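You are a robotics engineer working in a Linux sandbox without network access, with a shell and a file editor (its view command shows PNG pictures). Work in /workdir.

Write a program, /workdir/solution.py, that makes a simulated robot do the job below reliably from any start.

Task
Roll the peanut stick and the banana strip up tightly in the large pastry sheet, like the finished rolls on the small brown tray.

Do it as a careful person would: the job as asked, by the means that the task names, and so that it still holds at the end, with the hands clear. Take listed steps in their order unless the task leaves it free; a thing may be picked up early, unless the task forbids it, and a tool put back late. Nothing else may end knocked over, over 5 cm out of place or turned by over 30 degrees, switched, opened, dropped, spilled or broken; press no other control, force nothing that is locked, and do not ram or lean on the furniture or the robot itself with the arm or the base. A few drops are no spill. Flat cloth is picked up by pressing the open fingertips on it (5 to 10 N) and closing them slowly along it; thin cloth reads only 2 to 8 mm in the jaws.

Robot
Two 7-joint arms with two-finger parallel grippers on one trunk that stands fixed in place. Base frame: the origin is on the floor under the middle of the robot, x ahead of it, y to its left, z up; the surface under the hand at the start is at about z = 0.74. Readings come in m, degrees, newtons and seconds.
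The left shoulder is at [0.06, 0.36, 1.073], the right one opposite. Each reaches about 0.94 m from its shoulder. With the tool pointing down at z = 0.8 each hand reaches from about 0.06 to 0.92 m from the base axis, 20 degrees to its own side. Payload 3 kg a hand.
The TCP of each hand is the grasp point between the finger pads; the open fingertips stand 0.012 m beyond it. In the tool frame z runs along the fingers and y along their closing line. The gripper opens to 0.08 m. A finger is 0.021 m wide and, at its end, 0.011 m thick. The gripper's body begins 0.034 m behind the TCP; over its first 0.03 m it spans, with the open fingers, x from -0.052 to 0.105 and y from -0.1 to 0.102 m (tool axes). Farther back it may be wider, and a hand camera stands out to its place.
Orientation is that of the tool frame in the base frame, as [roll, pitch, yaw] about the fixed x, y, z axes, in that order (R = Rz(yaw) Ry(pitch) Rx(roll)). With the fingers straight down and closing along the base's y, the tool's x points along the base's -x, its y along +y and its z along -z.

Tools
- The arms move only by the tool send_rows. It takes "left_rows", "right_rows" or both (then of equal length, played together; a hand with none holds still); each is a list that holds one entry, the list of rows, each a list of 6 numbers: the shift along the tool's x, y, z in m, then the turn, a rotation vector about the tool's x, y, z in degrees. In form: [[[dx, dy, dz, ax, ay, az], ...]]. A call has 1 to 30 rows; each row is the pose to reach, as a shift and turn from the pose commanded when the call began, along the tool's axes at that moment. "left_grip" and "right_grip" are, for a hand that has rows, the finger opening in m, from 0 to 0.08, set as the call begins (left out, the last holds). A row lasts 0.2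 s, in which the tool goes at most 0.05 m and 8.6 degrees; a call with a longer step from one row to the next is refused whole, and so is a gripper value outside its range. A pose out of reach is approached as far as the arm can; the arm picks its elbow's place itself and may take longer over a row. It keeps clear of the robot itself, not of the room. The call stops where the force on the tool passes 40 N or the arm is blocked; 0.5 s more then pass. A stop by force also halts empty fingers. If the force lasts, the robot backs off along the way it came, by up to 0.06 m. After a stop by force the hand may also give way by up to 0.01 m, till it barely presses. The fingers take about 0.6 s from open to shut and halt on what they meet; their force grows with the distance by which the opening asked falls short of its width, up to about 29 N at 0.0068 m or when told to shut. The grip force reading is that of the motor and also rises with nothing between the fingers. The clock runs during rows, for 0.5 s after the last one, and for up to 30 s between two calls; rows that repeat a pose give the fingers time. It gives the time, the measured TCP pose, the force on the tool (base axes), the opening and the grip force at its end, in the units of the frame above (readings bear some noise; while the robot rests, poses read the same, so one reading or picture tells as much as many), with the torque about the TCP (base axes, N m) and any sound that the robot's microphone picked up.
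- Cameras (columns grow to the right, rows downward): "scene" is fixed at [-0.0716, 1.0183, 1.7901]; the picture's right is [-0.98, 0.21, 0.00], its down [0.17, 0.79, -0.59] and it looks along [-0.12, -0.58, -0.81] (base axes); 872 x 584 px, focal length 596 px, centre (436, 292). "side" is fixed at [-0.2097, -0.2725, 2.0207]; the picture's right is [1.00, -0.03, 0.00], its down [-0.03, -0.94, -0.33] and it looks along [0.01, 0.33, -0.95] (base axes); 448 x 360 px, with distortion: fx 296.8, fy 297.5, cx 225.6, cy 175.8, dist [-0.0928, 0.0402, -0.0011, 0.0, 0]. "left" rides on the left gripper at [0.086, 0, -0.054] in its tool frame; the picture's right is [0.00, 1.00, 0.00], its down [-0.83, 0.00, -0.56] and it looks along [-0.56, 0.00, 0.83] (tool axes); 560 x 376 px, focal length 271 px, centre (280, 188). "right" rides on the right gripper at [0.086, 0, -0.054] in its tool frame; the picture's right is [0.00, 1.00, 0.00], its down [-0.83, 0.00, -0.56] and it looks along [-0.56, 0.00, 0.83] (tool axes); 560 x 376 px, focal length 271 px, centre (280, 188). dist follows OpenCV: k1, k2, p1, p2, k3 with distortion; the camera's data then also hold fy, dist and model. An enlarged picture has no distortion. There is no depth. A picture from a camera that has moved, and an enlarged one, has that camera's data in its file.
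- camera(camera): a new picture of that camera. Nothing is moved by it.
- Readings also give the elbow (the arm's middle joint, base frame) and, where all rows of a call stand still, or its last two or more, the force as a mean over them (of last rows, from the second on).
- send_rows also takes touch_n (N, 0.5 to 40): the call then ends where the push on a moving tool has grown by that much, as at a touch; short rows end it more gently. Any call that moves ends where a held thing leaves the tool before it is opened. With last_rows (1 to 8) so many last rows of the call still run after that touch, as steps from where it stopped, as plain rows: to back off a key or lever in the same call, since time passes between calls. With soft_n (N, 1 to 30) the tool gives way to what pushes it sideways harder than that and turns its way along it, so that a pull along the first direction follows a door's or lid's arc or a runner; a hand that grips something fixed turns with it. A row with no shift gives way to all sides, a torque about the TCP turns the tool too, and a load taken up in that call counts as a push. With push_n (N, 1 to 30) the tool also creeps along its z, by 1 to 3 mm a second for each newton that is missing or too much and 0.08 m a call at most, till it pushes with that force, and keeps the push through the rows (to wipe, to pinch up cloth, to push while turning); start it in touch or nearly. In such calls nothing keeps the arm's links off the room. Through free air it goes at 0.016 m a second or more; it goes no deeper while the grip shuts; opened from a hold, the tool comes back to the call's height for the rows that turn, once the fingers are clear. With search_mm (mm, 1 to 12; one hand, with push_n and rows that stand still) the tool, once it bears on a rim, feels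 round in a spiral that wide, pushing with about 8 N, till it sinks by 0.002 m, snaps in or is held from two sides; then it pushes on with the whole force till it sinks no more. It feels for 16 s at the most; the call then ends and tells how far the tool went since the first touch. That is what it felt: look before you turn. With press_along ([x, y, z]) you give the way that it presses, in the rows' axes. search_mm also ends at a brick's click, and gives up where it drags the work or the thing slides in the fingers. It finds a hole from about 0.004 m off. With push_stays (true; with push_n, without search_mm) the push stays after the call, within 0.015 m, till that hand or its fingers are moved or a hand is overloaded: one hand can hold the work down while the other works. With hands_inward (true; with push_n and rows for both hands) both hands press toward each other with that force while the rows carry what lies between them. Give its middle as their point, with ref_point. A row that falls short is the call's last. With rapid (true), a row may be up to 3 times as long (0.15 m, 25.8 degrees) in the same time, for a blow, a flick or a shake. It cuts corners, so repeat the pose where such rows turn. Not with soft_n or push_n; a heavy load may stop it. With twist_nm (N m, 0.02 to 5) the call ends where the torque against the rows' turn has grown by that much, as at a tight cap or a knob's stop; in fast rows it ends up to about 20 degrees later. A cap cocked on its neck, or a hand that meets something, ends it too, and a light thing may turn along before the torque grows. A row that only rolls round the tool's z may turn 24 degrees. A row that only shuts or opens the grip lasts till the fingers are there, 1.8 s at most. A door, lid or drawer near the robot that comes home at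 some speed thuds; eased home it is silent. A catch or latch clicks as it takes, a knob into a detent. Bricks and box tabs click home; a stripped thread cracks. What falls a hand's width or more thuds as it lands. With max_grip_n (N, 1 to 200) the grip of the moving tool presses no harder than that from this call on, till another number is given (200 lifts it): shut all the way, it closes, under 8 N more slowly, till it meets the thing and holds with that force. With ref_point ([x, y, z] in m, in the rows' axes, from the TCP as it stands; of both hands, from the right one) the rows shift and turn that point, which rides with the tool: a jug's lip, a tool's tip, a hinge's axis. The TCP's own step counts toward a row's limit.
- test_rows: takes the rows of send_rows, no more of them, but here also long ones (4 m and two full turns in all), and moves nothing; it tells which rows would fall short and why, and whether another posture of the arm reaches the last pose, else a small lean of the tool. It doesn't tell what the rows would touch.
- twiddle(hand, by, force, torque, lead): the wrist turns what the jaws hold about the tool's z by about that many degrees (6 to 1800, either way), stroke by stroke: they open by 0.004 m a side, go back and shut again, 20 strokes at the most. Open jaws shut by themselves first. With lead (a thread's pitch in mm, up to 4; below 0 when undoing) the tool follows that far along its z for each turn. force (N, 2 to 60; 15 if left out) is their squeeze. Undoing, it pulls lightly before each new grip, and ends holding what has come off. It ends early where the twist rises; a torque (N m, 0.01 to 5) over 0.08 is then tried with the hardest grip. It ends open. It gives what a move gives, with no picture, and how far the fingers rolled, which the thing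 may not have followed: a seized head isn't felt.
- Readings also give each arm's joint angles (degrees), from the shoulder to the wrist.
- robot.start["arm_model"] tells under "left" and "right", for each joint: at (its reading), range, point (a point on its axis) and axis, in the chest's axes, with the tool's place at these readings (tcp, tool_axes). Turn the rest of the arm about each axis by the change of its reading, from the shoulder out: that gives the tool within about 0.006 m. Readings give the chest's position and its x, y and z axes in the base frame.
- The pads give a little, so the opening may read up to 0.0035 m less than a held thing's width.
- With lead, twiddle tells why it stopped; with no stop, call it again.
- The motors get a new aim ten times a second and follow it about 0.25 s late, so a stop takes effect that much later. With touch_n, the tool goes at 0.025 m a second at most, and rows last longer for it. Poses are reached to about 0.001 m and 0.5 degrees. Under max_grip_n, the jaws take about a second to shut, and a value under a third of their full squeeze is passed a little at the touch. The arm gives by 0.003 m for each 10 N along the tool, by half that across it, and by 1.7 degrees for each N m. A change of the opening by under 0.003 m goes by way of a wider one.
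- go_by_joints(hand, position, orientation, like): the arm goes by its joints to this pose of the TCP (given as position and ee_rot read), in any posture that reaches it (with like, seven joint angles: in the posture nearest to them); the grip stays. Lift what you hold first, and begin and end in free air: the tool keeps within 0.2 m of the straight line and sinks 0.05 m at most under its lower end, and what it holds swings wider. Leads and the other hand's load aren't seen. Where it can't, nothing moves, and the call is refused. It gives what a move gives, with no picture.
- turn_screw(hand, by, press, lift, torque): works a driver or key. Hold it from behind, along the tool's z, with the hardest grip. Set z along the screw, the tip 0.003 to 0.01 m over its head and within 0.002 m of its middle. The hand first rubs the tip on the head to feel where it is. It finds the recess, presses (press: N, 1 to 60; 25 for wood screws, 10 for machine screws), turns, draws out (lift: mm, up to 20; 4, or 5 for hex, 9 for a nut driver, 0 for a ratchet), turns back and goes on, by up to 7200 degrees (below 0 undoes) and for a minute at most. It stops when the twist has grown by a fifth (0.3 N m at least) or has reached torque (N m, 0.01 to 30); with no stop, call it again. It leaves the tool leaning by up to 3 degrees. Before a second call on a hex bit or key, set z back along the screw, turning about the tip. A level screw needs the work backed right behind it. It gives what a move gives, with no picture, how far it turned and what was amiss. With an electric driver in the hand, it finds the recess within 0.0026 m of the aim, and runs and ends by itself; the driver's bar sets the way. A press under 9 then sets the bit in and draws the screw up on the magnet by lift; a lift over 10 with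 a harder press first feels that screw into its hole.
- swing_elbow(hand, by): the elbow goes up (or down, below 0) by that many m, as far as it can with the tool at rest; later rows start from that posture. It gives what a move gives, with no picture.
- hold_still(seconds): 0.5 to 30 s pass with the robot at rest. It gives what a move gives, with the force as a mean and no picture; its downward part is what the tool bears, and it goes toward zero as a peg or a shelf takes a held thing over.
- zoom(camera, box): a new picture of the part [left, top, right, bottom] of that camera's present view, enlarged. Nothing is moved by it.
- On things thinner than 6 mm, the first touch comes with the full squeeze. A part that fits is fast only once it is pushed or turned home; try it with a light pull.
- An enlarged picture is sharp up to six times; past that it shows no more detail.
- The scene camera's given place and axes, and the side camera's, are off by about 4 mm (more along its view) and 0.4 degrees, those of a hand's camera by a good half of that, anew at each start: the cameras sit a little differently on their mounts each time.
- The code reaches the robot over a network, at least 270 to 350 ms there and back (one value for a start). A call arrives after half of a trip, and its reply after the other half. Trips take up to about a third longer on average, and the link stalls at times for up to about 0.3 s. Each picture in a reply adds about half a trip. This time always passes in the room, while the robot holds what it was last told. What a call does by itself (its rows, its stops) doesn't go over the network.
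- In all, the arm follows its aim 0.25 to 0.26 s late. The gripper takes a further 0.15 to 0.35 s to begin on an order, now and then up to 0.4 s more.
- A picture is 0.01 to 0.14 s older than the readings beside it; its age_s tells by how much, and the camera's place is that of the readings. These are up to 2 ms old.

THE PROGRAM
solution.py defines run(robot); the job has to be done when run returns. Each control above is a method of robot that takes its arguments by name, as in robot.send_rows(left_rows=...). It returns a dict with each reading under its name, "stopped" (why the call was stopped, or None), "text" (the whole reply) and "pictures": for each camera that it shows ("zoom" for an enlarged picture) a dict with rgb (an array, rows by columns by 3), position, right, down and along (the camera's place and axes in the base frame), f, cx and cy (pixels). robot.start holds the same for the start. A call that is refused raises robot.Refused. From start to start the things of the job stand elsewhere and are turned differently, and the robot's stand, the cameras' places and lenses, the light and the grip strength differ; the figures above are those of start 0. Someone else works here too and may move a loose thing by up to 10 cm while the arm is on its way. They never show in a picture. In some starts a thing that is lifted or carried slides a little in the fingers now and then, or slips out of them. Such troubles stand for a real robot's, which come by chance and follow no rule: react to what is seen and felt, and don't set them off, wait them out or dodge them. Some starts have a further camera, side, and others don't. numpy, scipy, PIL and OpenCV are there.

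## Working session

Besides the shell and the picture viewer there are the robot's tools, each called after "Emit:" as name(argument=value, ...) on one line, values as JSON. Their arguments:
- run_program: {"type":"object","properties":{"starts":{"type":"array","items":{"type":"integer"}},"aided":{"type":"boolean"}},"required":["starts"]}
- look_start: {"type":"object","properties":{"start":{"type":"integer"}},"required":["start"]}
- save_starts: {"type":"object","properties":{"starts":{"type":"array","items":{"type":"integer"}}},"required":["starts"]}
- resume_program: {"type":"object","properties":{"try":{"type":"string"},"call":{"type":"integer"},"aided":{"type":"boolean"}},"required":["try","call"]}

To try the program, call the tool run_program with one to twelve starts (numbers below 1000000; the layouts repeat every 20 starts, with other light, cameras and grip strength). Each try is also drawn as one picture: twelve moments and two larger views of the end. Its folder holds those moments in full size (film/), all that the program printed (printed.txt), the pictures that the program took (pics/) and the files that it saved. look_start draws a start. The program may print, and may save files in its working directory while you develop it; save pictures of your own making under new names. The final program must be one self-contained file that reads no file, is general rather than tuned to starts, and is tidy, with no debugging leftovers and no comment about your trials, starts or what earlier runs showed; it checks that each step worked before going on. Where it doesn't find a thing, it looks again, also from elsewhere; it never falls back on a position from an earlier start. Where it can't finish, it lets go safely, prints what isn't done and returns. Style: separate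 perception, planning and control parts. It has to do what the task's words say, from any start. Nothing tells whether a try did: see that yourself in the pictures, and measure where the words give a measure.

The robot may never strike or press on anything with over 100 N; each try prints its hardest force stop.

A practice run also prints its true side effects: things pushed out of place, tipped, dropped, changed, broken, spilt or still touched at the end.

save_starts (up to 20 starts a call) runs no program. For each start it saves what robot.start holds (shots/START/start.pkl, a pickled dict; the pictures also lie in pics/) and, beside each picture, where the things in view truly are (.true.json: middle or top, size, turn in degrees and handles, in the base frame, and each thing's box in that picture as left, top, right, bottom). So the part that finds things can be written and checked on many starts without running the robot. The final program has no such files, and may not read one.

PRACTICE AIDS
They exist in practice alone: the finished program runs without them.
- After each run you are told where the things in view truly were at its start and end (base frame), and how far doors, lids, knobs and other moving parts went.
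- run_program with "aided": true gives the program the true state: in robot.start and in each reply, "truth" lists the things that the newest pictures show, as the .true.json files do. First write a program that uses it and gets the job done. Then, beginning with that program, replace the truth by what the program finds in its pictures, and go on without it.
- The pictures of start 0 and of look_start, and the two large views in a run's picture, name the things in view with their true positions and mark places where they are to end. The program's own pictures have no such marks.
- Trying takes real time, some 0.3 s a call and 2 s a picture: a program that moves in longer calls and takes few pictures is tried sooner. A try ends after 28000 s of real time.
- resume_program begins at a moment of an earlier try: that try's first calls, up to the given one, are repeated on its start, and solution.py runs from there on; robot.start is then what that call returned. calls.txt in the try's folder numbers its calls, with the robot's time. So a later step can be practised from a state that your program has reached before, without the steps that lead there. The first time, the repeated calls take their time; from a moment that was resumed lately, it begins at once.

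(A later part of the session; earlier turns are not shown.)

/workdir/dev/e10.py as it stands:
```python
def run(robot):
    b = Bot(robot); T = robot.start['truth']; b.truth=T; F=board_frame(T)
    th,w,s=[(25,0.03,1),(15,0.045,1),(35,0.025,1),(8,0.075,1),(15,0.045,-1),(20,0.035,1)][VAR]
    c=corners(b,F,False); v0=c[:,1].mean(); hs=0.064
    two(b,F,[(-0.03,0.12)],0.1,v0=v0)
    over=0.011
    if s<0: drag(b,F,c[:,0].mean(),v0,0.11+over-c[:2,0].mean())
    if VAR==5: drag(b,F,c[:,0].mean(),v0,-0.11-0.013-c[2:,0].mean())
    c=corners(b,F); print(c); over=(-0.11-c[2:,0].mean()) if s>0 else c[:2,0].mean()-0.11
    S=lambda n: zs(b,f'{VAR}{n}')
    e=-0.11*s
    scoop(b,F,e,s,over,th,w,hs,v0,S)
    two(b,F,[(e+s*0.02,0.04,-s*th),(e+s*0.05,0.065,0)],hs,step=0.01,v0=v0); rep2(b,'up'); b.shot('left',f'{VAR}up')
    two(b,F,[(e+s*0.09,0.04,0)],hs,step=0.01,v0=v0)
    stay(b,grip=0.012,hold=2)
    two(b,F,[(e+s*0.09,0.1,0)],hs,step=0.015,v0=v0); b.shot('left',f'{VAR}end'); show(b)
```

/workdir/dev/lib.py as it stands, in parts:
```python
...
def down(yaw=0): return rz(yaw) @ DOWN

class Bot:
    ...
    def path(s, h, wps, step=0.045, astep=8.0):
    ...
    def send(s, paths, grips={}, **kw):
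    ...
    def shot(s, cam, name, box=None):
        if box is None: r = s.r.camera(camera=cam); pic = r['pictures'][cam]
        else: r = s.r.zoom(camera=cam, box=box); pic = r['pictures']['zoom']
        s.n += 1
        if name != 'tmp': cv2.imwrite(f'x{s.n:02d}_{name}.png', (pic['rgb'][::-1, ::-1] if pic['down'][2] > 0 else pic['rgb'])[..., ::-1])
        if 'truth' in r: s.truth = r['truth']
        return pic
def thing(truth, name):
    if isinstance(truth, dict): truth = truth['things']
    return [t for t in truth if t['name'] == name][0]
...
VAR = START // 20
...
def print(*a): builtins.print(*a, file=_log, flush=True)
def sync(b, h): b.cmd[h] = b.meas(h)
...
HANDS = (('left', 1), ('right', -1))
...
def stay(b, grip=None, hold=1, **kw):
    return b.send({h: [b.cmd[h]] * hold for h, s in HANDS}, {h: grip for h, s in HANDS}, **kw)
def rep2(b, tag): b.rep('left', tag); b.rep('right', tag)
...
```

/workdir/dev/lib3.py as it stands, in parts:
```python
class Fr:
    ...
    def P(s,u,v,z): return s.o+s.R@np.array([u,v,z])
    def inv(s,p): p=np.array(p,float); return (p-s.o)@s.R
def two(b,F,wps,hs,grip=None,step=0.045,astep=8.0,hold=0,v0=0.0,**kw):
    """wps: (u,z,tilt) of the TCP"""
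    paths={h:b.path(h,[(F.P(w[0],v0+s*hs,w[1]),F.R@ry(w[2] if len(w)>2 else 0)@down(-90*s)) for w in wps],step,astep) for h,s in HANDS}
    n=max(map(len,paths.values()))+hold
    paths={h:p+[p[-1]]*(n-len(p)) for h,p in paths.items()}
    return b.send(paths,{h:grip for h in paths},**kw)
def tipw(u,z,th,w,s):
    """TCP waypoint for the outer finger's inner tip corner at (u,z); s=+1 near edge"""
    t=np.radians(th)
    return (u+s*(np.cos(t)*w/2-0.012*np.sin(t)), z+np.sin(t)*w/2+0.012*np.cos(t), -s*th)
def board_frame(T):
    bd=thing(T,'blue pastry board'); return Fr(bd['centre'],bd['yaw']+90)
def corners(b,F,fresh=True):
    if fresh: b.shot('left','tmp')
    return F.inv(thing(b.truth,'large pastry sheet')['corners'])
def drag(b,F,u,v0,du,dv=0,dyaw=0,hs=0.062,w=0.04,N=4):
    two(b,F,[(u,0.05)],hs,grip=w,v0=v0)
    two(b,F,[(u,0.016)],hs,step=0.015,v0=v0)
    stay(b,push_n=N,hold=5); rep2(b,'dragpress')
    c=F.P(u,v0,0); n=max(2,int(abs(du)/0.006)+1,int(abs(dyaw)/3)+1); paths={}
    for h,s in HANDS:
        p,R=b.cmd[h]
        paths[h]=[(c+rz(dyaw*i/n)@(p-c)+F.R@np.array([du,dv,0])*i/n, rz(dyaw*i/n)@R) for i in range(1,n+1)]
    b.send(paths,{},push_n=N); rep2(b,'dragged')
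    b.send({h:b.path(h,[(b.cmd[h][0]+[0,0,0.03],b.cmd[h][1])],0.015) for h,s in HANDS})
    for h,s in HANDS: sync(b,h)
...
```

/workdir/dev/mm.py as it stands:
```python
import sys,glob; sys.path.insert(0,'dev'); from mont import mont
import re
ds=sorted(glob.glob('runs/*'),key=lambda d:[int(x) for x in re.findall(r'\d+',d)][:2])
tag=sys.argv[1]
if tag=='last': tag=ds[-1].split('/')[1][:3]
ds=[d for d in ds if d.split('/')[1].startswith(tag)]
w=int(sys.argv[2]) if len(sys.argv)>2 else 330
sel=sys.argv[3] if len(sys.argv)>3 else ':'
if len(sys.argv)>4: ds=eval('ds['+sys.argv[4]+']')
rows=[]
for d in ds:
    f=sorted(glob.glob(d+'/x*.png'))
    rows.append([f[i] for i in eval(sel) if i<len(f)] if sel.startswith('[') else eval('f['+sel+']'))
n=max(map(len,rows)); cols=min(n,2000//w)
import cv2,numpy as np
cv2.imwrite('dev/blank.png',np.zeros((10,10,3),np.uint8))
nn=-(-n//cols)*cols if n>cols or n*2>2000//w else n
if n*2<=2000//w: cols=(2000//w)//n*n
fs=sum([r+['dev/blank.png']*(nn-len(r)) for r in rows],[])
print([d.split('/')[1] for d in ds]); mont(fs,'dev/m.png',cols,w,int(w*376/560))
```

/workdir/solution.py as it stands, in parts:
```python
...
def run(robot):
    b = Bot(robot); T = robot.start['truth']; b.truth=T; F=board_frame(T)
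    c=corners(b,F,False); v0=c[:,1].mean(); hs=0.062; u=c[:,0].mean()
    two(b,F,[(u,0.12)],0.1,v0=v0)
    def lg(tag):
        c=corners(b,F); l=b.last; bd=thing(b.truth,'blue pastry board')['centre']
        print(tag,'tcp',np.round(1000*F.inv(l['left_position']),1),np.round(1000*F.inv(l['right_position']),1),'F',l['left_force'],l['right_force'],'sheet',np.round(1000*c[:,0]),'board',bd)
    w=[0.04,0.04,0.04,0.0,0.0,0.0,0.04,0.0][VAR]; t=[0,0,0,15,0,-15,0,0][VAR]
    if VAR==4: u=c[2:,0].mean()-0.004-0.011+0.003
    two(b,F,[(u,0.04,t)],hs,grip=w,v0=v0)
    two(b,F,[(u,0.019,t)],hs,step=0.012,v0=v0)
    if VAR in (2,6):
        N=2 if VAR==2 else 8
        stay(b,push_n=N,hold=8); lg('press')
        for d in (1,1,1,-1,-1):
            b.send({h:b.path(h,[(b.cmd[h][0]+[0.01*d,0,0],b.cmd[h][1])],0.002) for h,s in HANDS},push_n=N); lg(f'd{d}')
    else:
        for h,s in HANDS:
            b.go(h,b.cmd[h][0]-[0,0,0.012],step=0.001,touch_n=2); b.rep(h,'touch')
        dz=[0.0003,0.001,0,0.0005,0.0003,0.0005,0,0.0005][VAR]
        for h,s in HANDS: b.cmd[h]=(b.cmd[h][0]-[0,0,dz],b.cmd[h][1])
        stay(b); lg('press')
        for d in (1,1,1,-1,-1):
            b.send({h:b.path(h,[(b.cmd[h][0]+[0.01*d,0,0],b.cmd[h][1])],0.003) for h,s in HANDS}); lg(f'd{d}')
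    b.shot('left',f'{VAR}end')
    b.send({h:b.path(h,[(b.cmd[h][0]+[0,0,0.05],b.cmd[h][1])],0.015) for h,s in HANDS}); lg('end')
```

View /workdir/dev/m.png

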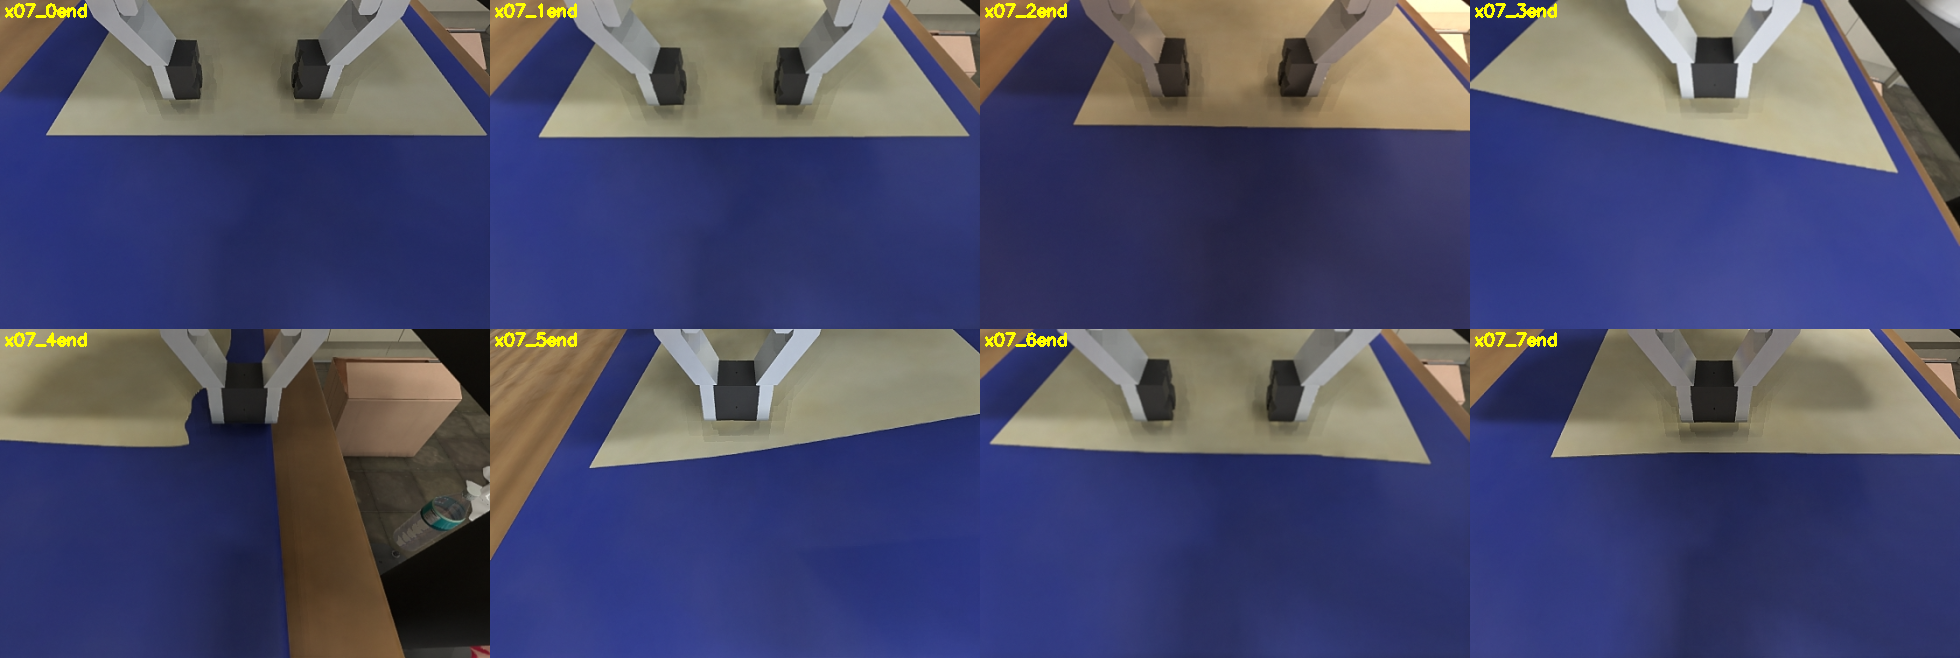

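```bash
cd /workdir; python3 - <<'E'
s=open('dev/lib3.py').read()
s=s[:s.index('def drag(')]
s+='''
def zs(b,name,h='left',box=(150,190,410,365)):
    return b.shot(h,name,list(box))
def lg(b,F,tag):
    c=corners(b,F); l=b.last; bd=thing(b.truth,'blue pastry board')['centre']
    print(tag,'tcp',np.round(1000*F.inv(l['left_position']),1),np.round(1000*F.inv(l['right_position']),1),'F',l['left_force'],l['right_force'],'w',l['left_grip_width'],l['right_grip_width'],'sheet',np.round(1000*c[:,0]),np.round(1000*c[:,2]))
    return c
def edge(c,s):
    """u of the near (s=1) or far edge at the left and right corner"""
    k=c[np.argsort(s*c[:,0])[:2]]; k=k[np.argsort(-k[:,1])]
    return k
def edge_u(c,s,v):
    k=edge(c,s); return k[0,0]+(k[1,0]-k[0,0])*(v-k[0,1])/(k[1,1]-k[0,1])
def pull(b,F,s,target,hs=0.062,w=0.0,N=6,step=0.002,inset=0.026,fresh=True,**kw):
    c=corners(b,F,fresh); v0=c[:,1].mean()
    u={h:edge_u(c,s,v0+k*hs) for h,k in HANDS}
    for z,st in ((0.04,0.045),(0.016,0.012)):
        b.send({h:b.path(h,[(F.P(u[h]+s*(inset+w/2),v0+k*hs,z),F.R@down(-90*k))],st) for h,k in HANDS},{h:w for h,k in HANDS})
    stay(b,push_n=N,hold=6)
    n=int(max(abs(target-x) for x in u.values())/step)+1
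    b.send({h:[(b.cmd[h][0]+F.R@[(target-u[h])*i/n,0,0],b.cmd[h][1]) for i in range(1,n+1)] for h,k in HANDS},{},push_n=N,**kw); lg(b,F,'pulled')
    b.send({h:b.path(h,[(b.cmd[h][0]+[0,0,0.03],b.cmd[h][1])],0.015) for h,s in HANDS})
    for h,s in HANDS: sync(b,h)
def scoop(b,F,s,th,w,hs,S,lipu=0.008,dz=0.008):
    c=corners(b,F); v0=c[:,1].mean(); e=-0.11*s
    over=np.mean([s*(e-edge_u(c,s,v0+k*hs)) for h,k in HANDS]); print('over',over)
    t=np.tan(np.radians(th)); u1=-(over-dz*t)
    W=lambda a,z,w: tipw(e+s*a,z,th,w,s)
    two(b,F,[W(u1-0.006,0.04,w)],hs,grip=w,v0=v0)
    two(b,F,[W(u1-0.006,-dz,w)],hs,step=0.012,v0=v0); rep2(b,'low')
    two(b,F,[W(min(u1+0.001,-0.003),-dz,w),W(min(u1+0.003,-0.003),-0.003,w),W(-0.002,0.003,w),W(lipu,0.004,w)],hs,step=0.003,v0=v0); S('lip')
    n=int(np.ceil(w/0.01))
    for i in range(1,n+1):
        g=w*(1-i/n)
        two(b,F,[W(lipu,0.004,g)],hs,v0=v0,grip=g,max_grip_n=200,hold=0 if g else 3)
        if i==n-1: S('half')
    rep2(b,'shut'); S('shut')
    return v0
'''
open('dev/lib3.py','w').write(s)
E
cat > dev/e12.py <<'E'
def run(robot):
    b = Bot(robot); T = robot.start['truth']; b.truth=T; F=board_frame(T)
    s,N,step,w,kw,th,lipu=[(-1,3,0.001,0,{},15,0.008),(-1,5,0.001,0,{},15,0.008),(-1,5,0.002,0.02,dict(soft_n=12),15,0.004),(-1,8,0.001,0,{},12,0.008),
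       (1,6,0.003,0,{},20,0.008),(1,4,0.002,0,{},20,0.004),(1,8,0.003,0.02,{},25,0.008),(1,6,0.002,0,{},15,0.012)][VAR]
    c=corners(b,F,False); v0=c[:,1].mean(); hs=0.064
    two(b,F,[(-0.03*s,0.12)],0.1,v0=v0)
    for i in range(3):
        c=lg(b,F,'state')
        if max(abs(edge_u(c,s,v0+k*hs)+s*0.121) for h,k in HANDS)<0.003: break
        pull(b,F,s,-s*0.121,N=N,step=step,w=w,**kw)
    b.shot('left',f'{VAR}pulled')
    S=lambda n: zs(b,f'{VAR}{n}')
    e=-0.11*s
    scoop(b,F,s,th,0.012/np.sin(np.radians(th)),hs,S,lipu)
    two(b,F,[(e+s*0.02,0.04,-s*th),(e+s*0.05,0.065,0)],hs,step=0.01,v0=v0); rep2(b,'up'); b.shot('left',f'{VAR}up')
    two(b,F,[(e+s*0.09,0.04,0)],hs,step=0.01,v0=v0)
    stay(b,grip=0.012,hold=2)
    two(b,F,[(e+s*0.09,0.07,0)],0.12,step=0.015,v0=v0); b.shot('left',f'{VAR}end'); lg(b,F,'end')
E
cat dev/lib.py dev/lib2.py dev/lib3.py dev/e12.py > solution.py
```

```text
(no output)
```

Emit:
run_program(starts=[8,28,48,68,88,108,128,148], aided=true)

```text
start 8: the program ran to its end; ended at 73 s after 46 calls; force stops 0; side effects: none; picture: runs/014_start8/film.png
truly, at the start (base frame, m): large pastry sheet middle [0.479, -0.05, 0.756]; peanut stick middle [0.513, 0.202, 0.752], turned -89.0 degrees; banana strip middle [0.421, 0.197, 0.748], turned -103.0 degrees; filling dish middle [0.536, 0.212, 0.745], turned -89.0 degrees; blue pastry board middle [0.49, -0.032, 0.748], turned -90.0 degrees; finished pastry roll middle [0.757, 0.069, 0.754], turned -54.0 degrees
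truly, at the end (base frame, m): large pastry sheet middle [0.501, -0.049, 0.757]; peanut stick middle [0.513, 0.202, 0.752], turned -89.0 degrees; banana strip middle [0.421, 0.197, 0.748], turned -103.0 degrees; blue pastry board middle [0.49, -0.032, 0.748], turned -90.0 degrees; filling dish middle [0.536, 0.212, 0.745], turned -89.0 degrees; finished pastry roll middle [0.757, 0.069, 0.754], turned -54.0 degrees; small brown tray middle [0.782, 0.086, 0.751], turned -57.0 degrees; finished pastry roll middle [0.805, 0.101, 0.754], turned -61.0 degrees; peanut roll pack middle [0.703, -0.4, 0.514], turned -88.0 degrees

start 28: the program ran to its end; ended at 76 s after 46 calls; force stops 0; side effects: none; picture: runs/014_start28/film.png
truly, at the start (base frame, m): large pastry sheet middle [0.479, -0.05, 0.756]; peanut stick middle [0.513, 0.202, 0.752], turned -89.0 degrees; banana strip middle [0.421, 0.197, 0.748], turned -103.0 degrees; blue pastry board middle [0.49, -0.032, 0.748], turned -90.0 degrees; filling dish middle [0.536, 0.212, 0.745], turned -89.0 degrees; finished pastry roll middle [0.757, 0.07, 0.754], turned -54.0 degrees; small brown tray middle [0.782, 0.086, 0.751], turned -57.0 degrees; finished pastry roll middle [0.805, 0.101, 0.754], turned -61.0 degrees
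truly, at the end (base frame, m): large pastry sheet middle [0.507, -0.046, 0.757]; peanut stick middle [0.513, 0.202, 0.752], turned -89.0 degrees; banana strip middle [0.421, 0.197, 0.748], turned -103.0 degrees; blue pastry board middle [0.49, -0.032, 0.748], turned -90.0 degrees; filling dish middle [0.536, 0.212, 0.745], turned -89.0 degrees; finished pastry roll middle [0.757, 0.07, 0.754], turned -54.0 degrees; small brown tray middle [0.782, 0.086, 0.751], turned -57.0 degrees; finished pastry roll middle [0.805, 0.101, 0.754], turned -61.0 degrees

start 48: the program ran to its end; ended at 64 s after 45 calls; force stops 0; side effects: none; picture: runs/014_start48/film.png
truly, at the start (base frame, m): large pastry sheet middle [0.479, -0.05, 0.756]; peanut stick middle [0.513, 0.202, 0.752], turned -89.0 degrees; banana strip middle [0.421, 0.197, 0.748], turned -103.0 degrees; blue pastry board middle [0.49, -0.032, 0.748], turned -90.0 degrees; filling dish middle [0.536, 0.212, 0.745], turned -89.0 degrees; finished pastry roll middle [0.757, 0.07, 0.754], turned -54.0 degrees; small brown tray middle [0.782, 0.086, 0.751], turned -57.0 degrees; finished pastry roll middle [0.805, 0.101, 0.754], turned -61.0 degrees
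truly, at the end (base frame, m): large pastry sheet middle [0.507, -0.046, 0.757]; peanut stick middle [0.513, 0.202, 0.752], turned -89.0 degrees; banana strip middle [0.421, 0.197, 0.748], turned -103.0 degrees; blue pastry board middle [0.49, -0.032, 0.748], turned -90.0 degrees; filling dish middle [0.536, 0.212, 0.745], turned -89.0 degrees; finished pastry roll middle [0.757, 0.07, 0.754], turned -54.0 degrees; small brown tray middle [0.782, 0.086, 0.751], turned -57.0 degrees; finished pastry roll middle [0.805, 0.101, 0.754], turned -61.0 degrees

start 68: the program ran to its end; ended at 62 s after 40 calls; force stops 0; side effects: none; picture: runs/014_start68/film.png
truly, at the start (base frame, m): large pastry sheet middle [0.479, -0.05, 0.756]; peanut stick middle [0.513, 0.202, 0.752], turned -89.0 degrees; banana strip middle [0.421, 0.197, 0.748], turned -103.0 degrees; filling dish middle [0.536, 0.212, 0.745], turned -89.0 degrees; blue pastry board middle [0.49, -0.032, 0.748], turned -90.0 degrees; finished pastry roll middle [0.757, 0.069, 0.754], turned -54.0 degrees; small brown tray middle [0.782, 0.086, 0.751], turned -57.0 degrees; finished pastry roll middle [0.805, 0.101, 0.754], turned -61.0 degrees
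truly, at the end (base frame, m): large pastry sheet middle [0.504, -0.051, 0.757]; peanut stick middle [0.513, 0.202, 0.752], turned -89.0 degrees; banana strip middle [0.421, 0.197, 0.748], turned -103.0 degrees; blue pastry board middle [0.491, -0.032, 0.748], turned -90.0 degrees; filling dish middle [0.536, 0.212, 0.745], turned -89.0 degrees; finished pastry roll middle [0.757, 0.069, 0.754], turned -54.0 degrees; small brown tray middle [0.782, 0.086, 0.751], turned -57.0 degrees; finished pastry roll middle [0.805, 0.101, 0.754], turned -61.0 degrees

start 88: the program ran to its end; ended at 42 s after 29 calls; force stops 0; side effects: none; picture: runs/014_start88/film.png
truly, at the start (base frame, m): large pastry sheet middle [0.479, -0.05, 0.756]; peanut stick middle [0.513, 0.202, 0.752], turned -89.0 degrees; banana strip middle [0.421, 0.197, 0.748], turned -103.0 degrees; filling dish middle [0.536, 0.212, 0.745], turned -89.0 degrees; blue pastry board middle [0.49, -0.032, 0.748], turned -90.0 degrees; finished pastry roll middle [0.757, 0.069, 0.754], turned -54.0 degrees; small brown tray middle [0.782, 0.086, 0.751], turned -57.0 degrees; finished pastry roll middle [0.805, 0.101, 0.754], turned -61.0 degrees
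truly, at the end (base frame, m): large pastry sheet middle [0.478, -0.05, 0.757]; peanut stick middle [0.513, 0.202, 0.752], turned -89.0 degrees; banana strip middle [0.421, 0.197, 0.748], turned -103.0 degrees; blue pastry board middle [0.49, -0.032, 0.748], turned -90.0 degrees; filling dish middle [0.536, 0.212, 0.745], turned -89.0 degrees; finished pastry roll middle [0.757, 0.069, 0.754], turned -54.0 degrees; small brown tray middle [0.782, 0.086, 0.751], turned -57.0 degrees; finished pastry roll middle [0.805, 0.101, 0.754], turned -61.0 degrees

start 108: the program ran to its end; ended at 41 s after 29 calls; force stops 0; side effects: none; picture: runs/014_start108/film.png
truly, at the start (base frame, m): large pastry sheet middle [0.479, -0.05, 0.756]; peanut stick middle [0.513, 0.202, 0.752], turned -89.0 degrees; banana strip middle [0.421, 0.197, 0.748], turned -103.0 degrees; filling dish middle [0.536, 0.212, 0.745], turned -89.0 degrees; blue pastry board middle [0.49, -0.032, 0.748], turned -90.0 degrees; finished pastry roll middle [0.757, 0.07, 0.754], turned -54.0 degrees; small brown tray middle [0.782, 0.086, 0.751], turned -57.0 degrees; finished pastry roll middle [0.805, 0.101, 0.754], turned -61.0 degrees
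truly, at the end (base frame, m): large pastry sheet middle [0.477, -0.049, 0.757]; peanut stick middle [0.513, 0.202, 0.752], turned -89.0 degrees; banana strip middle [0.421, 0.197, 0.748], turned -103.0 degrees; blue pastry board middle [0.49, -0.032, 0.748], turned -90.0 degrees; filling dish middle [0.536, 0.212, 0.745], turned -89.0 degrees; finished pastry roll middle [0.757, 0.07, 0.754], turned -54.0 degrees; small brown tray middle [0.782, 0.086, 0.751], turned -57.0 degrees; finished pastry roll middle [0.805, 0.101, 0.754], turned -61.0 degrees

start 128: the program ran to its end; ended at 46 s after 36 calls; force stops 0; side effects: none; picture: runs/014_start128/film.png
truly, at the start (base frame, m): large pastry sheet middle [0.479, -0.05, 0.756]; peanut stick middle [0.513, 0.202, 0.752], turned -89.0 degrees; banana strip middle [0.421, 0.197, 0.748], turned -103.0 degrees; filling dish middle [0.536, 0.212, 0.745], turned -89.0 degrees; blue pastry board middle [0.49, -0.032, 0.748], turned -90.0 degrees; finished pastry roll middle [0.757, 0.069, 0.754], turned -54.0 degrees; small brown tray middle [0.782, 0.086, 0.751], turned -57.0 degrees; finished pastry roll middle [0.805, 0.101, 0.754], turned -61.0 degrees
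truly, at the end (base frame, m): large pastry sheet middle [0.479, -0.05, 0.758]; peanut stick middle [0.513, 0.202, 0.752], turned -89.0 degrees; banana strip middle [0.421, 0.197, 0.748], turned -103.0 degrees; blue pastry board middle [0.49, -0.032, 0.748], turned -90.0 degrees; filling dish middle [0.536, 0.212, 0.745], turned -89.0 degrees; finished pastry roll middle [0.757, 0.069, 0.754], turned -54.0 degrees; small brown tray middle [0.782, 0.086, 0.751], turned -57.0 degrees; finished pastry roll middle [0.805, 0.101, 0.754], turned -61.0 degrees

start 148: the program ran to its end; ended at 43 s after 30 calls; force stops 0; side effects: none; picture: runs/014_start148/film.png
truly, at the start (base frame, m): large pastry sheet middle [0.479, -0.05, 0.756]; peanut stick middle [0.513, 0.202, 0.752], turned -89.0 degrees; banana strip middle [0.421, 0.197, 0.748], turned -103.0 degrees; blue pastry board middle [0.49, -0.032, 0.748], turned -90.0 degrees; filling dish middle [0.536, 0.212, 0.745], turned -89.0 degrees; finished pastry roll middle [0.757, 0.069, 0.754], turned -54.0 degrees; small brown tray middle [0.782, 0.086, 0.751], turned -57.0 degrees
truly, at the end (base frame, m): large pastry sheet middle [0.478, -0.05, 0.757]; peanut stick middle [0.513, 0.202, 0.752], turned -89.0 degrees; banana strip middle [0.421, 0.197, 0.748], turned -103.0 degrees; blue pastry board middle [0.49, -0.032, 0.748], turned -90.0 degrees; filling dish middle [0.536, 0.212, 0.745], turned -89.0 degrees; finished pastry roll middle [0.757, 0.069, 0.754], turned -54.0 degrees; small brown tray middle [0.782, 0.086, 0.751], turned -57.0 degrees; finished pastry roll middle [0.805, 0.101, 0.754], turned -61.0 degrees
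```

```bash
cd /workdir; python3 dev/mm.py last 330 "-6:"; for d in $(ls -d runs/014* | sort -V); do echo $d; cut -c1-200 $d/log.txt | grep -v "right p\|low \|up "; done
```

```text
['014_start8', '014_start28', '014_start48', '014_start68', '014_start88', '014_start108', '014_start128', '014_start148']
runs/014_start8
state tcp [ 28.1  80.2 118.9] [  30.5 -119.   120.8] F [-0.1, 0.8, 0.6] [0.0, 0.9, 1.1] w 0.0801 0.08 sheet [ 74.  74. -96. -96.] [0. 0. 0. 0.]
pulled tcp [96.4 45.1 13.1] [ 97.8 -82.2  13.1] F [1.6, 1.2, 2.5] [-1.4, -4.5, 5.6] w 0.0 0.0 sheet [108. -62. -71.  98.] [0. 0. 0. 0.]
state tcp [97.9 48.2 42.4] [ 98.8 -85.3  43.2] F [0.4, -1.4, -0.6] [1.1, -0.4, 0.0] w 0.0 0.0 sheet [108. -62. -71.  98.] [0. 0. 0. 0.]
STOP stopped in row 8 (right hand): the arm was blocked (forearm on the other arm); the commanded pose is now the measured one
pulled tcp [83.8 45.7 13.5] [ 79.1 -78.   13. ] F [-0.2, 0.9, -0.1] [-0.7, 0.4, 2.6] w 0.0 0.0 sheet [111. -58. -67. 102.] [0. 0. 0. 0.]
STOP stopped in row 1 (left hand): the arm was blocked (forearm on the other arm); the commanded pose is now the measured one
state tcp [83.9 45.3 14. ] [ 79.1 -78.3  12.9] F [0.3, -0.2, -0.6] [-0.4, -0.5, -0.5] w 0.0 0.0 sheet [111. -58. -67. 102.] [0. 0. 0. 0.]
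pulled tcp [94.8 46.3 13. ] [ 96.  -79.   13.2] F [-2.0, 0.7, 4.1] [0.0, -1.1, 2.0] w 0.0 0.0 sheet [120. -49. -56. 114.] [0. 0. 0. 0.]
STOP stopped in row 1 (left hand): the arm was blocked (forearm on the other arm); the commanded pose is now the measured one
over 0.007634615384615372
[62.7] shut left p [0.5952, 0.0142, 0.7718] [-165.0, 0.1, 90.0] F [-0.7, 0.0, -0.6] w 0.0017 gf 22.4 err mm [ 0.1 -0.5  0.2]
end tcp [ 18.5 102.3  71.1] [  17.6 -138.1   71.4] F [0.7, 0.7, 0.1] [0.0, -0.8, 0.6] w 0.0116 0.0115 sheet [ 55. -49. -55.  54.] [7. 0. 0. 3.]
runs/014_start28
state tcp [ 27.5  82.4 118.4] [  29.5 -118.2  120.3] F [0.1, -0.2, 0.7] [0.2, 0.0, -0.5] w 0.08 0.08 sheet [ 74.  74. -96. -96.] [0. 0. 0. 0.]
pulled tcp [98.  47.6 14.1] [ 98.1 -84.9  13.2] F [0.4, 0.0, 0.5] [-0.9, 5.6, 8.8] w 0.0 0.0 sheet [111. -57. -67. 102.] [0. 0. 0. 0.]
state tcp [97.8 50.1 39.9] [ 98.7 -87.6  39.9] F [0.2, 0.3, -0.3] [0.0, -0.6, 0.0] w 0.0 0.0 sheet [111. -58. -67. 102.] [0. 0. 0. 0.]
STOP stopped in row 1 (right hand): the arm was blocked (forearm on the other arm); the commanded pose is now the measured one
pulled tcp [94.6 48.  13.9] [ 96.1 -80.3  12.9] F [0.2, 0.3, -0.1] [-5.3, 3.8, 12.2] w 0.0 0.0 sheet [117. -52. -59. 110.] [0. 0. 0. 0.]
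state tcp [95.7 52.6 40.6] [ 98.5 -81.8  40. ] F [-0.9, 0.1, -0.3] [1.0, -0.8, -0.1] w 0.0 0.0 sheet [117. -52. -59. 110.] [0. 0. 0. 0.]
STOP stopped in row 1 (right hand): the arm was blocked (forearm on the other arm); the commanded pose is now the measured one
STOP stopped in row 1 (left hand): the arm was blocked (forearm on the other arm); the commanded pose is now the measured one
pulled tcp [93.8 43.8 12.9] [ 98.  -86.6  13.1] F [-4.5, 1.3, 7.4] [-3.4, 1.0, 6.0] w 0.0 0.0 sheet [118. -51. -57. 113.] [0. 0. 0. 0.]
over 0.005589285714285706
[65.5] shut left p [0.5958, 0.0155, 0.7722] [-164.9, 0.0, 89.9] F [0.3, 0.0, 0.4] w 0.0017 gf 22.0 err mm [0.7 0.5 0.6]
end tcp [ 19.1 101.5  71.6] [  21.6 -136.8   69.7] F [1.3, -0.2, 0.3] [1.1, 1.0, 0.9] w 0.0119 0.0122 sheet [ 80.  53. -57. -52.] [4. 8. 0. 0.]
runs/014_start48
state tcp [ 31.3  82.1 120. ] [  30.2 -117.8  119.8] F [0.0, -0.9, 0.6] [0.1, 0.3, 0.3] w 0.0801 0.0799 sheet [ 74.  74. -96. -96.] [0. 0. 0. 0.]
pulled tcp [86.8 49.1 13.3] [ 86.5 -83.9  13.1] F [-0.8, -1.7, 0.9] [0.4, 0.9, 4.1] w 0.02 0.0195 sheet [111. -57. -64. 102.] [0. 0. 0. 0.]
state tcp [88.5 51.6 39.3] [ 87.3 -87.2  40.5] F [0.1, 1.1, -0.3] [-1.1, -0.1, 0.0] w 0.0203 0.0195 sheet [111. -57. -64. 102.] [0. 0. 0. 0.]
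STOP stopped in row 1 (right hand): the arm was blocked (forearm on the other arm); the commanded pose is now the measured one
STOP stopped in row 1 (left hand): the arm was blocked (arm near the other arm); the commanded pose is now the measured one
pulled tcp [94.1 50.7 13. ] [ 98.3 -87.1  12.9] F [-5.7, -1.3, 8.0] [-5.3, 0.6, 9.0] w 0.0203 0.0206 sheet [113. -55. -62. 104.] [0. 0. 0. 0.]
STOP stopped in row 1 (left hand): the arm was blocked (arm near the other arm); the commanded pose is now the measured one
state tcp [94.2 50.5 13.1] [ 98.5 -87.   13.1] F [-0.3, -0.1, 1.5] [-0.9, -0.4, 0.9] w 0.0202 0.0198 sheet [112. -54. -62. 104.] [0. 0. 0. 0.]
STOP stopped in row 1 (left hand): the arm was blocked (arm near the other arm); the commanded pose is now the measured one
STOP stopped in row 1 (left hand): the arm was blocked (arm near the other arm); the commanded pose is now the measured one
pulled tcp [105.9  52.8  13.2] [115.6 -88.5  13.2] F [-0.5, -0.9, 9.1] [0.0, 0.4, 0.8] w 0.02 0.0194 sheet [114. -51. -56. 110.] [0. 0. 0. 0.]
STOP stopped in row 1 (left hand): the arm was blocked (forearm on the other arm); the commanded pose is now the measured one
over 0.002047058823529402
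[53.5] shut left p [0.5991, 0.0155, 0.771] [-165.0, -0.2, 90.1] F [-0.7, 0.6, -0.6] w 0.0015 gf 31.9 err mm [-0.   0.5 -0.6]
end tcp [ 19.9 101.2  69.6] [  20.1 -137.5   69.1] F [0.4, -0.3, 0.0] [0.2, 0.3, -0.6] w 0.0124 0.012 sheet [ 76.  55. -57. -52.] [5. 5. 0. 0.]
runs/014_start68
state tcp [ 30.4  83.5 121.2] [  29.4 -118.5  119.3] F [-0.1, 0.8, 0.2] [0.6, -0.2, 0.8] w 0.08 0.0799 sheet [ 74.  74. -96. -96.] [0. 0. 0. 0.]
pulled tcp [97.1 48.3 13.2] [ 97.4 -80.9  13.4] F [-0.6, -4.0, 6.7] [-0.9, 1.0, 1.3] w 0.0 0.0 sheet [119. 117. -52. -50.] [0. 0. 0. 0.]
state tcp [95.8 47.  39.9] [ 97.3 -78.3  40.6] F [0.5, 0.1, 1.2] [0.4, 0.1, 0.4] w 0.0 0.0 sheet [119. 116. -52. -50.] [0. 0. 0. 0.]
pulled tcp [93.8 41.5 13.2] [ 92.  -81.3  13. ] F [-3.1, 0.9, 5.5] [-4.7, 0.1, 7.6] w 0.0 0.0 sheet [121. 120. -48. -48.] [0. 0. 0. 0.]
state tcp [93.3 42.  39.2] [ 92.3 -81.5  39.1] F [0.0, 0.9, -0.1] [-0.6, -0.2, 0.3] w 0.0 0.0 sheet [121. 120. -48. -48.] [0. 0. 0. 0.]
over 0.010503012048192768
[52.3] shut left p [0.5947, 0.0136, 0.7719] [-168.0, 0.0, 89.9] F [-0.3, 0.5, 0.5] w 0.0015 gf 41.2 err mm [0.2 0.1 0.2]
end tcp [ 20.6 102.4  69.9] [  20.2 -139.2   69.1] F [0.1, 0.0, -0.9] [-0.7, -1.1, 0.1] w 0.0123 0.0125 sheet [ 58.  59. -48. -48.] [5. 5. 0. 0.]
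runs/014_start88
state tcp [-30.2  81.8 119.9] [ -30.7 -117.9  120.8] F [-0.7, -0.6, -0.8] [0.6, 1.2, 0.4] w 0.0802 0.08 sheet [ 74.  74. -96. -96.] [0. 0. 0. 0.]
pulled tcp [-93.3  43.   13. ] [-92.6 -80.3  13.1] F [3.6, -0.7, 5.0] [4.6, -0.3, 5.9] w 0.0 0.0001 sheet [  52.   51. -119. -118.] [0. 0. 0. 0.]
state tcp [-96.   44.5  40. ] [-94.9 -81.7  40.3] F [0.2, -0.5, 0.1] [-0.5, 0.3, -0.3] w 0.0 0.0001 sheet [  51.   50. -120. -119.] [0. 0. 0. 0.]
over 0.009501479289940822
[30.9] shut left p [0.3848, 0.0131, 0.7715] [159.9, 0.1, 90.0] F [0.7, 0.0, 0.6] w 0.0019 gf 42.2 err mm [ 0.9 -0.6  0.2]
end tcp [-18.7 101.   70.5] [ -20.4 -137.    70.3] F [0.4, -0.1, 0.3] [-0.2, -0.8, -0.6] w 0.0118 0.0124 sheet [ 51.  50. -56. -57.] [0. 0. 7. 4.]
runs/014_start108
state tcp [-29.8  81.8 119.5] [ -29.8 -118.   120.7] F [-0.4, -0.5, 0.3] [-0.4, -0.3, -0.4] w 0.08 0.08 sheet [ 74.  74. -96. -96.] [0. 0. 0. 0.]
pulled tcp [-93.3  44.1  13.2] [-94.3 -80.1  13.2] F [3.0, 0.0, 1.7] [3.1, -0.6, 5.6] w 0.0001 0.0 sheet [  51.   50. -120. -119.] [0. 0. 0. 0.]
state tcp [-94.2  44.7  40.9] [-95.7 -81.   41.4] F [-0.4, 0.2, -0.7] [-0.2, 0.8, -1.1] w 0.0001 0.0 sheet [  51.   50. -120. -119.] [0. 0. 0. 0.]
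over 0.009501479289940822
[30.2] shut left p [0.3797, 0.014, 0.7721] [160.1, 0.3, 89.8] F [-0.9, -0.5, 0.1] w 0.0016 gf 30.1 err mm [-0.2  0.3  0.8]
end tcp [-20.2 102.7  69.7] [ -19.7 -138.4   69.3] F [0.0, 0.4, -0.6] [-0.1, 0.1, -1.4] w 0.0114 0.0116 sheet [ 50.  50. -59. -55.] [0. 0. 0. 6.]
runs/014_start128
state tcp [-31.5  84.1 120. ] [ -30.6 -117.8  120.9] F [0.3, -0.5, -0.1] [0.9, 0.4, 0.2] w 0.08 0.08 sheet [ 74.  74. -96. -96.] [0. 0. 0. 0.]
pulled tcp [-82.6  42.8  13.2] [-82.1 -77.3  13.1] F [4.9, -0.6, 7.8] [6.1, 0.6, 8.5] w 0.0197 0.0191 sheet [  53.   52. -118. -118.] [0. 0. 0. 0.]
state tcp [-85.9  43.9  40.3] [-85.3 -78.9  39.2] F [-0.1, 0.3, -0.2] [-0.9, 0.0, -0.1] w 0.02 0.0203 sheet [  52.   51. -118. -118.] [0. 0. 0. 0.]
pulled tcp [-82.1  42.8  13.2] [-82.7 -80.5  13.1] F [3.7, 1.1, 6.6] [4.8, -1.1, 8.8] w 0.0196 0.0193 sheet [  51.   51. -119. -119.] [0. 0. 0. 0.]
state tcp [-84.3  43.8  41. ] [-84.5 -79.7  40.5] F [0.0, -0.3, -0.1] [0.4, -0.1, -1.0] w 0.02 0.0198 sheet [  51.   51. -119. -119.] [0. 0. 0. 0.]
over 0.008999999999999994
[35.9] shut left p [0.3824, 0.0131, 0.7703] [155.0, 0.0, 90.2] F [0.4, 0.0, 0.6] w 0.0016 gf 33.1 err mm [-0.5 -0.9 -0.6]
end tcp [-21.8 101.1  68.9] [ -21.5 -139.1   68.6] F [-0.7, 0.4, 0.0] [0.0, -0.4, -0.3] w 0.0114 0.0125 sheet [ 51.  50. -52. -56.] [0. 0. 3. 4.]
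runs/014_start148
state tcp [-29.8  80.7 120.9] [ -31.1 -117.4  119.4] F [-0.4, -0.7, -0.6] [0.2, 0.1, 0.3] w 0.08 0.0801 sheet [ 74.  74. -96. -96.] [0. 0. 0. 0.]
pulled tcp [-93.1  43.2  13.1] [-93.5 -80.3  13.2] F [0.5, 2.1, 5.2] [3.7, -1.7, 8.7] w 0.0001 0.0002 sheet [  51.   50. -120. -119.] [0. 0. 0. 0.]
state tcp [-93.5  44.3  38.6] [-94.5 -81.1  41. ] F [0.5, 0.7, 0.6] [0.1, -0.1, -0.4] w 0.0001 0.0002 sheet [  51.   50. -120. -119.] [0. 0. 0. 0.]
over 0.00950148809523809
[33.2] shut left p [0.3886, 0.0129, 0.7737] [165.1, -0.1, 90.2] F [0.3, -0.7, 0.3] w 0.0019 gf 14.4 err mm [-0.3 -1.3  2.1]
end tcp [-20.8 102.   72.8] [ -20.4 -137.    69.8] F [0.2, 0.3, 0.0] [0.4, -0.3, -0.2] w 0.0117 0.0115 sheet [ 51.  50. -58. -52.] [0. 0. 5. 1.]
```

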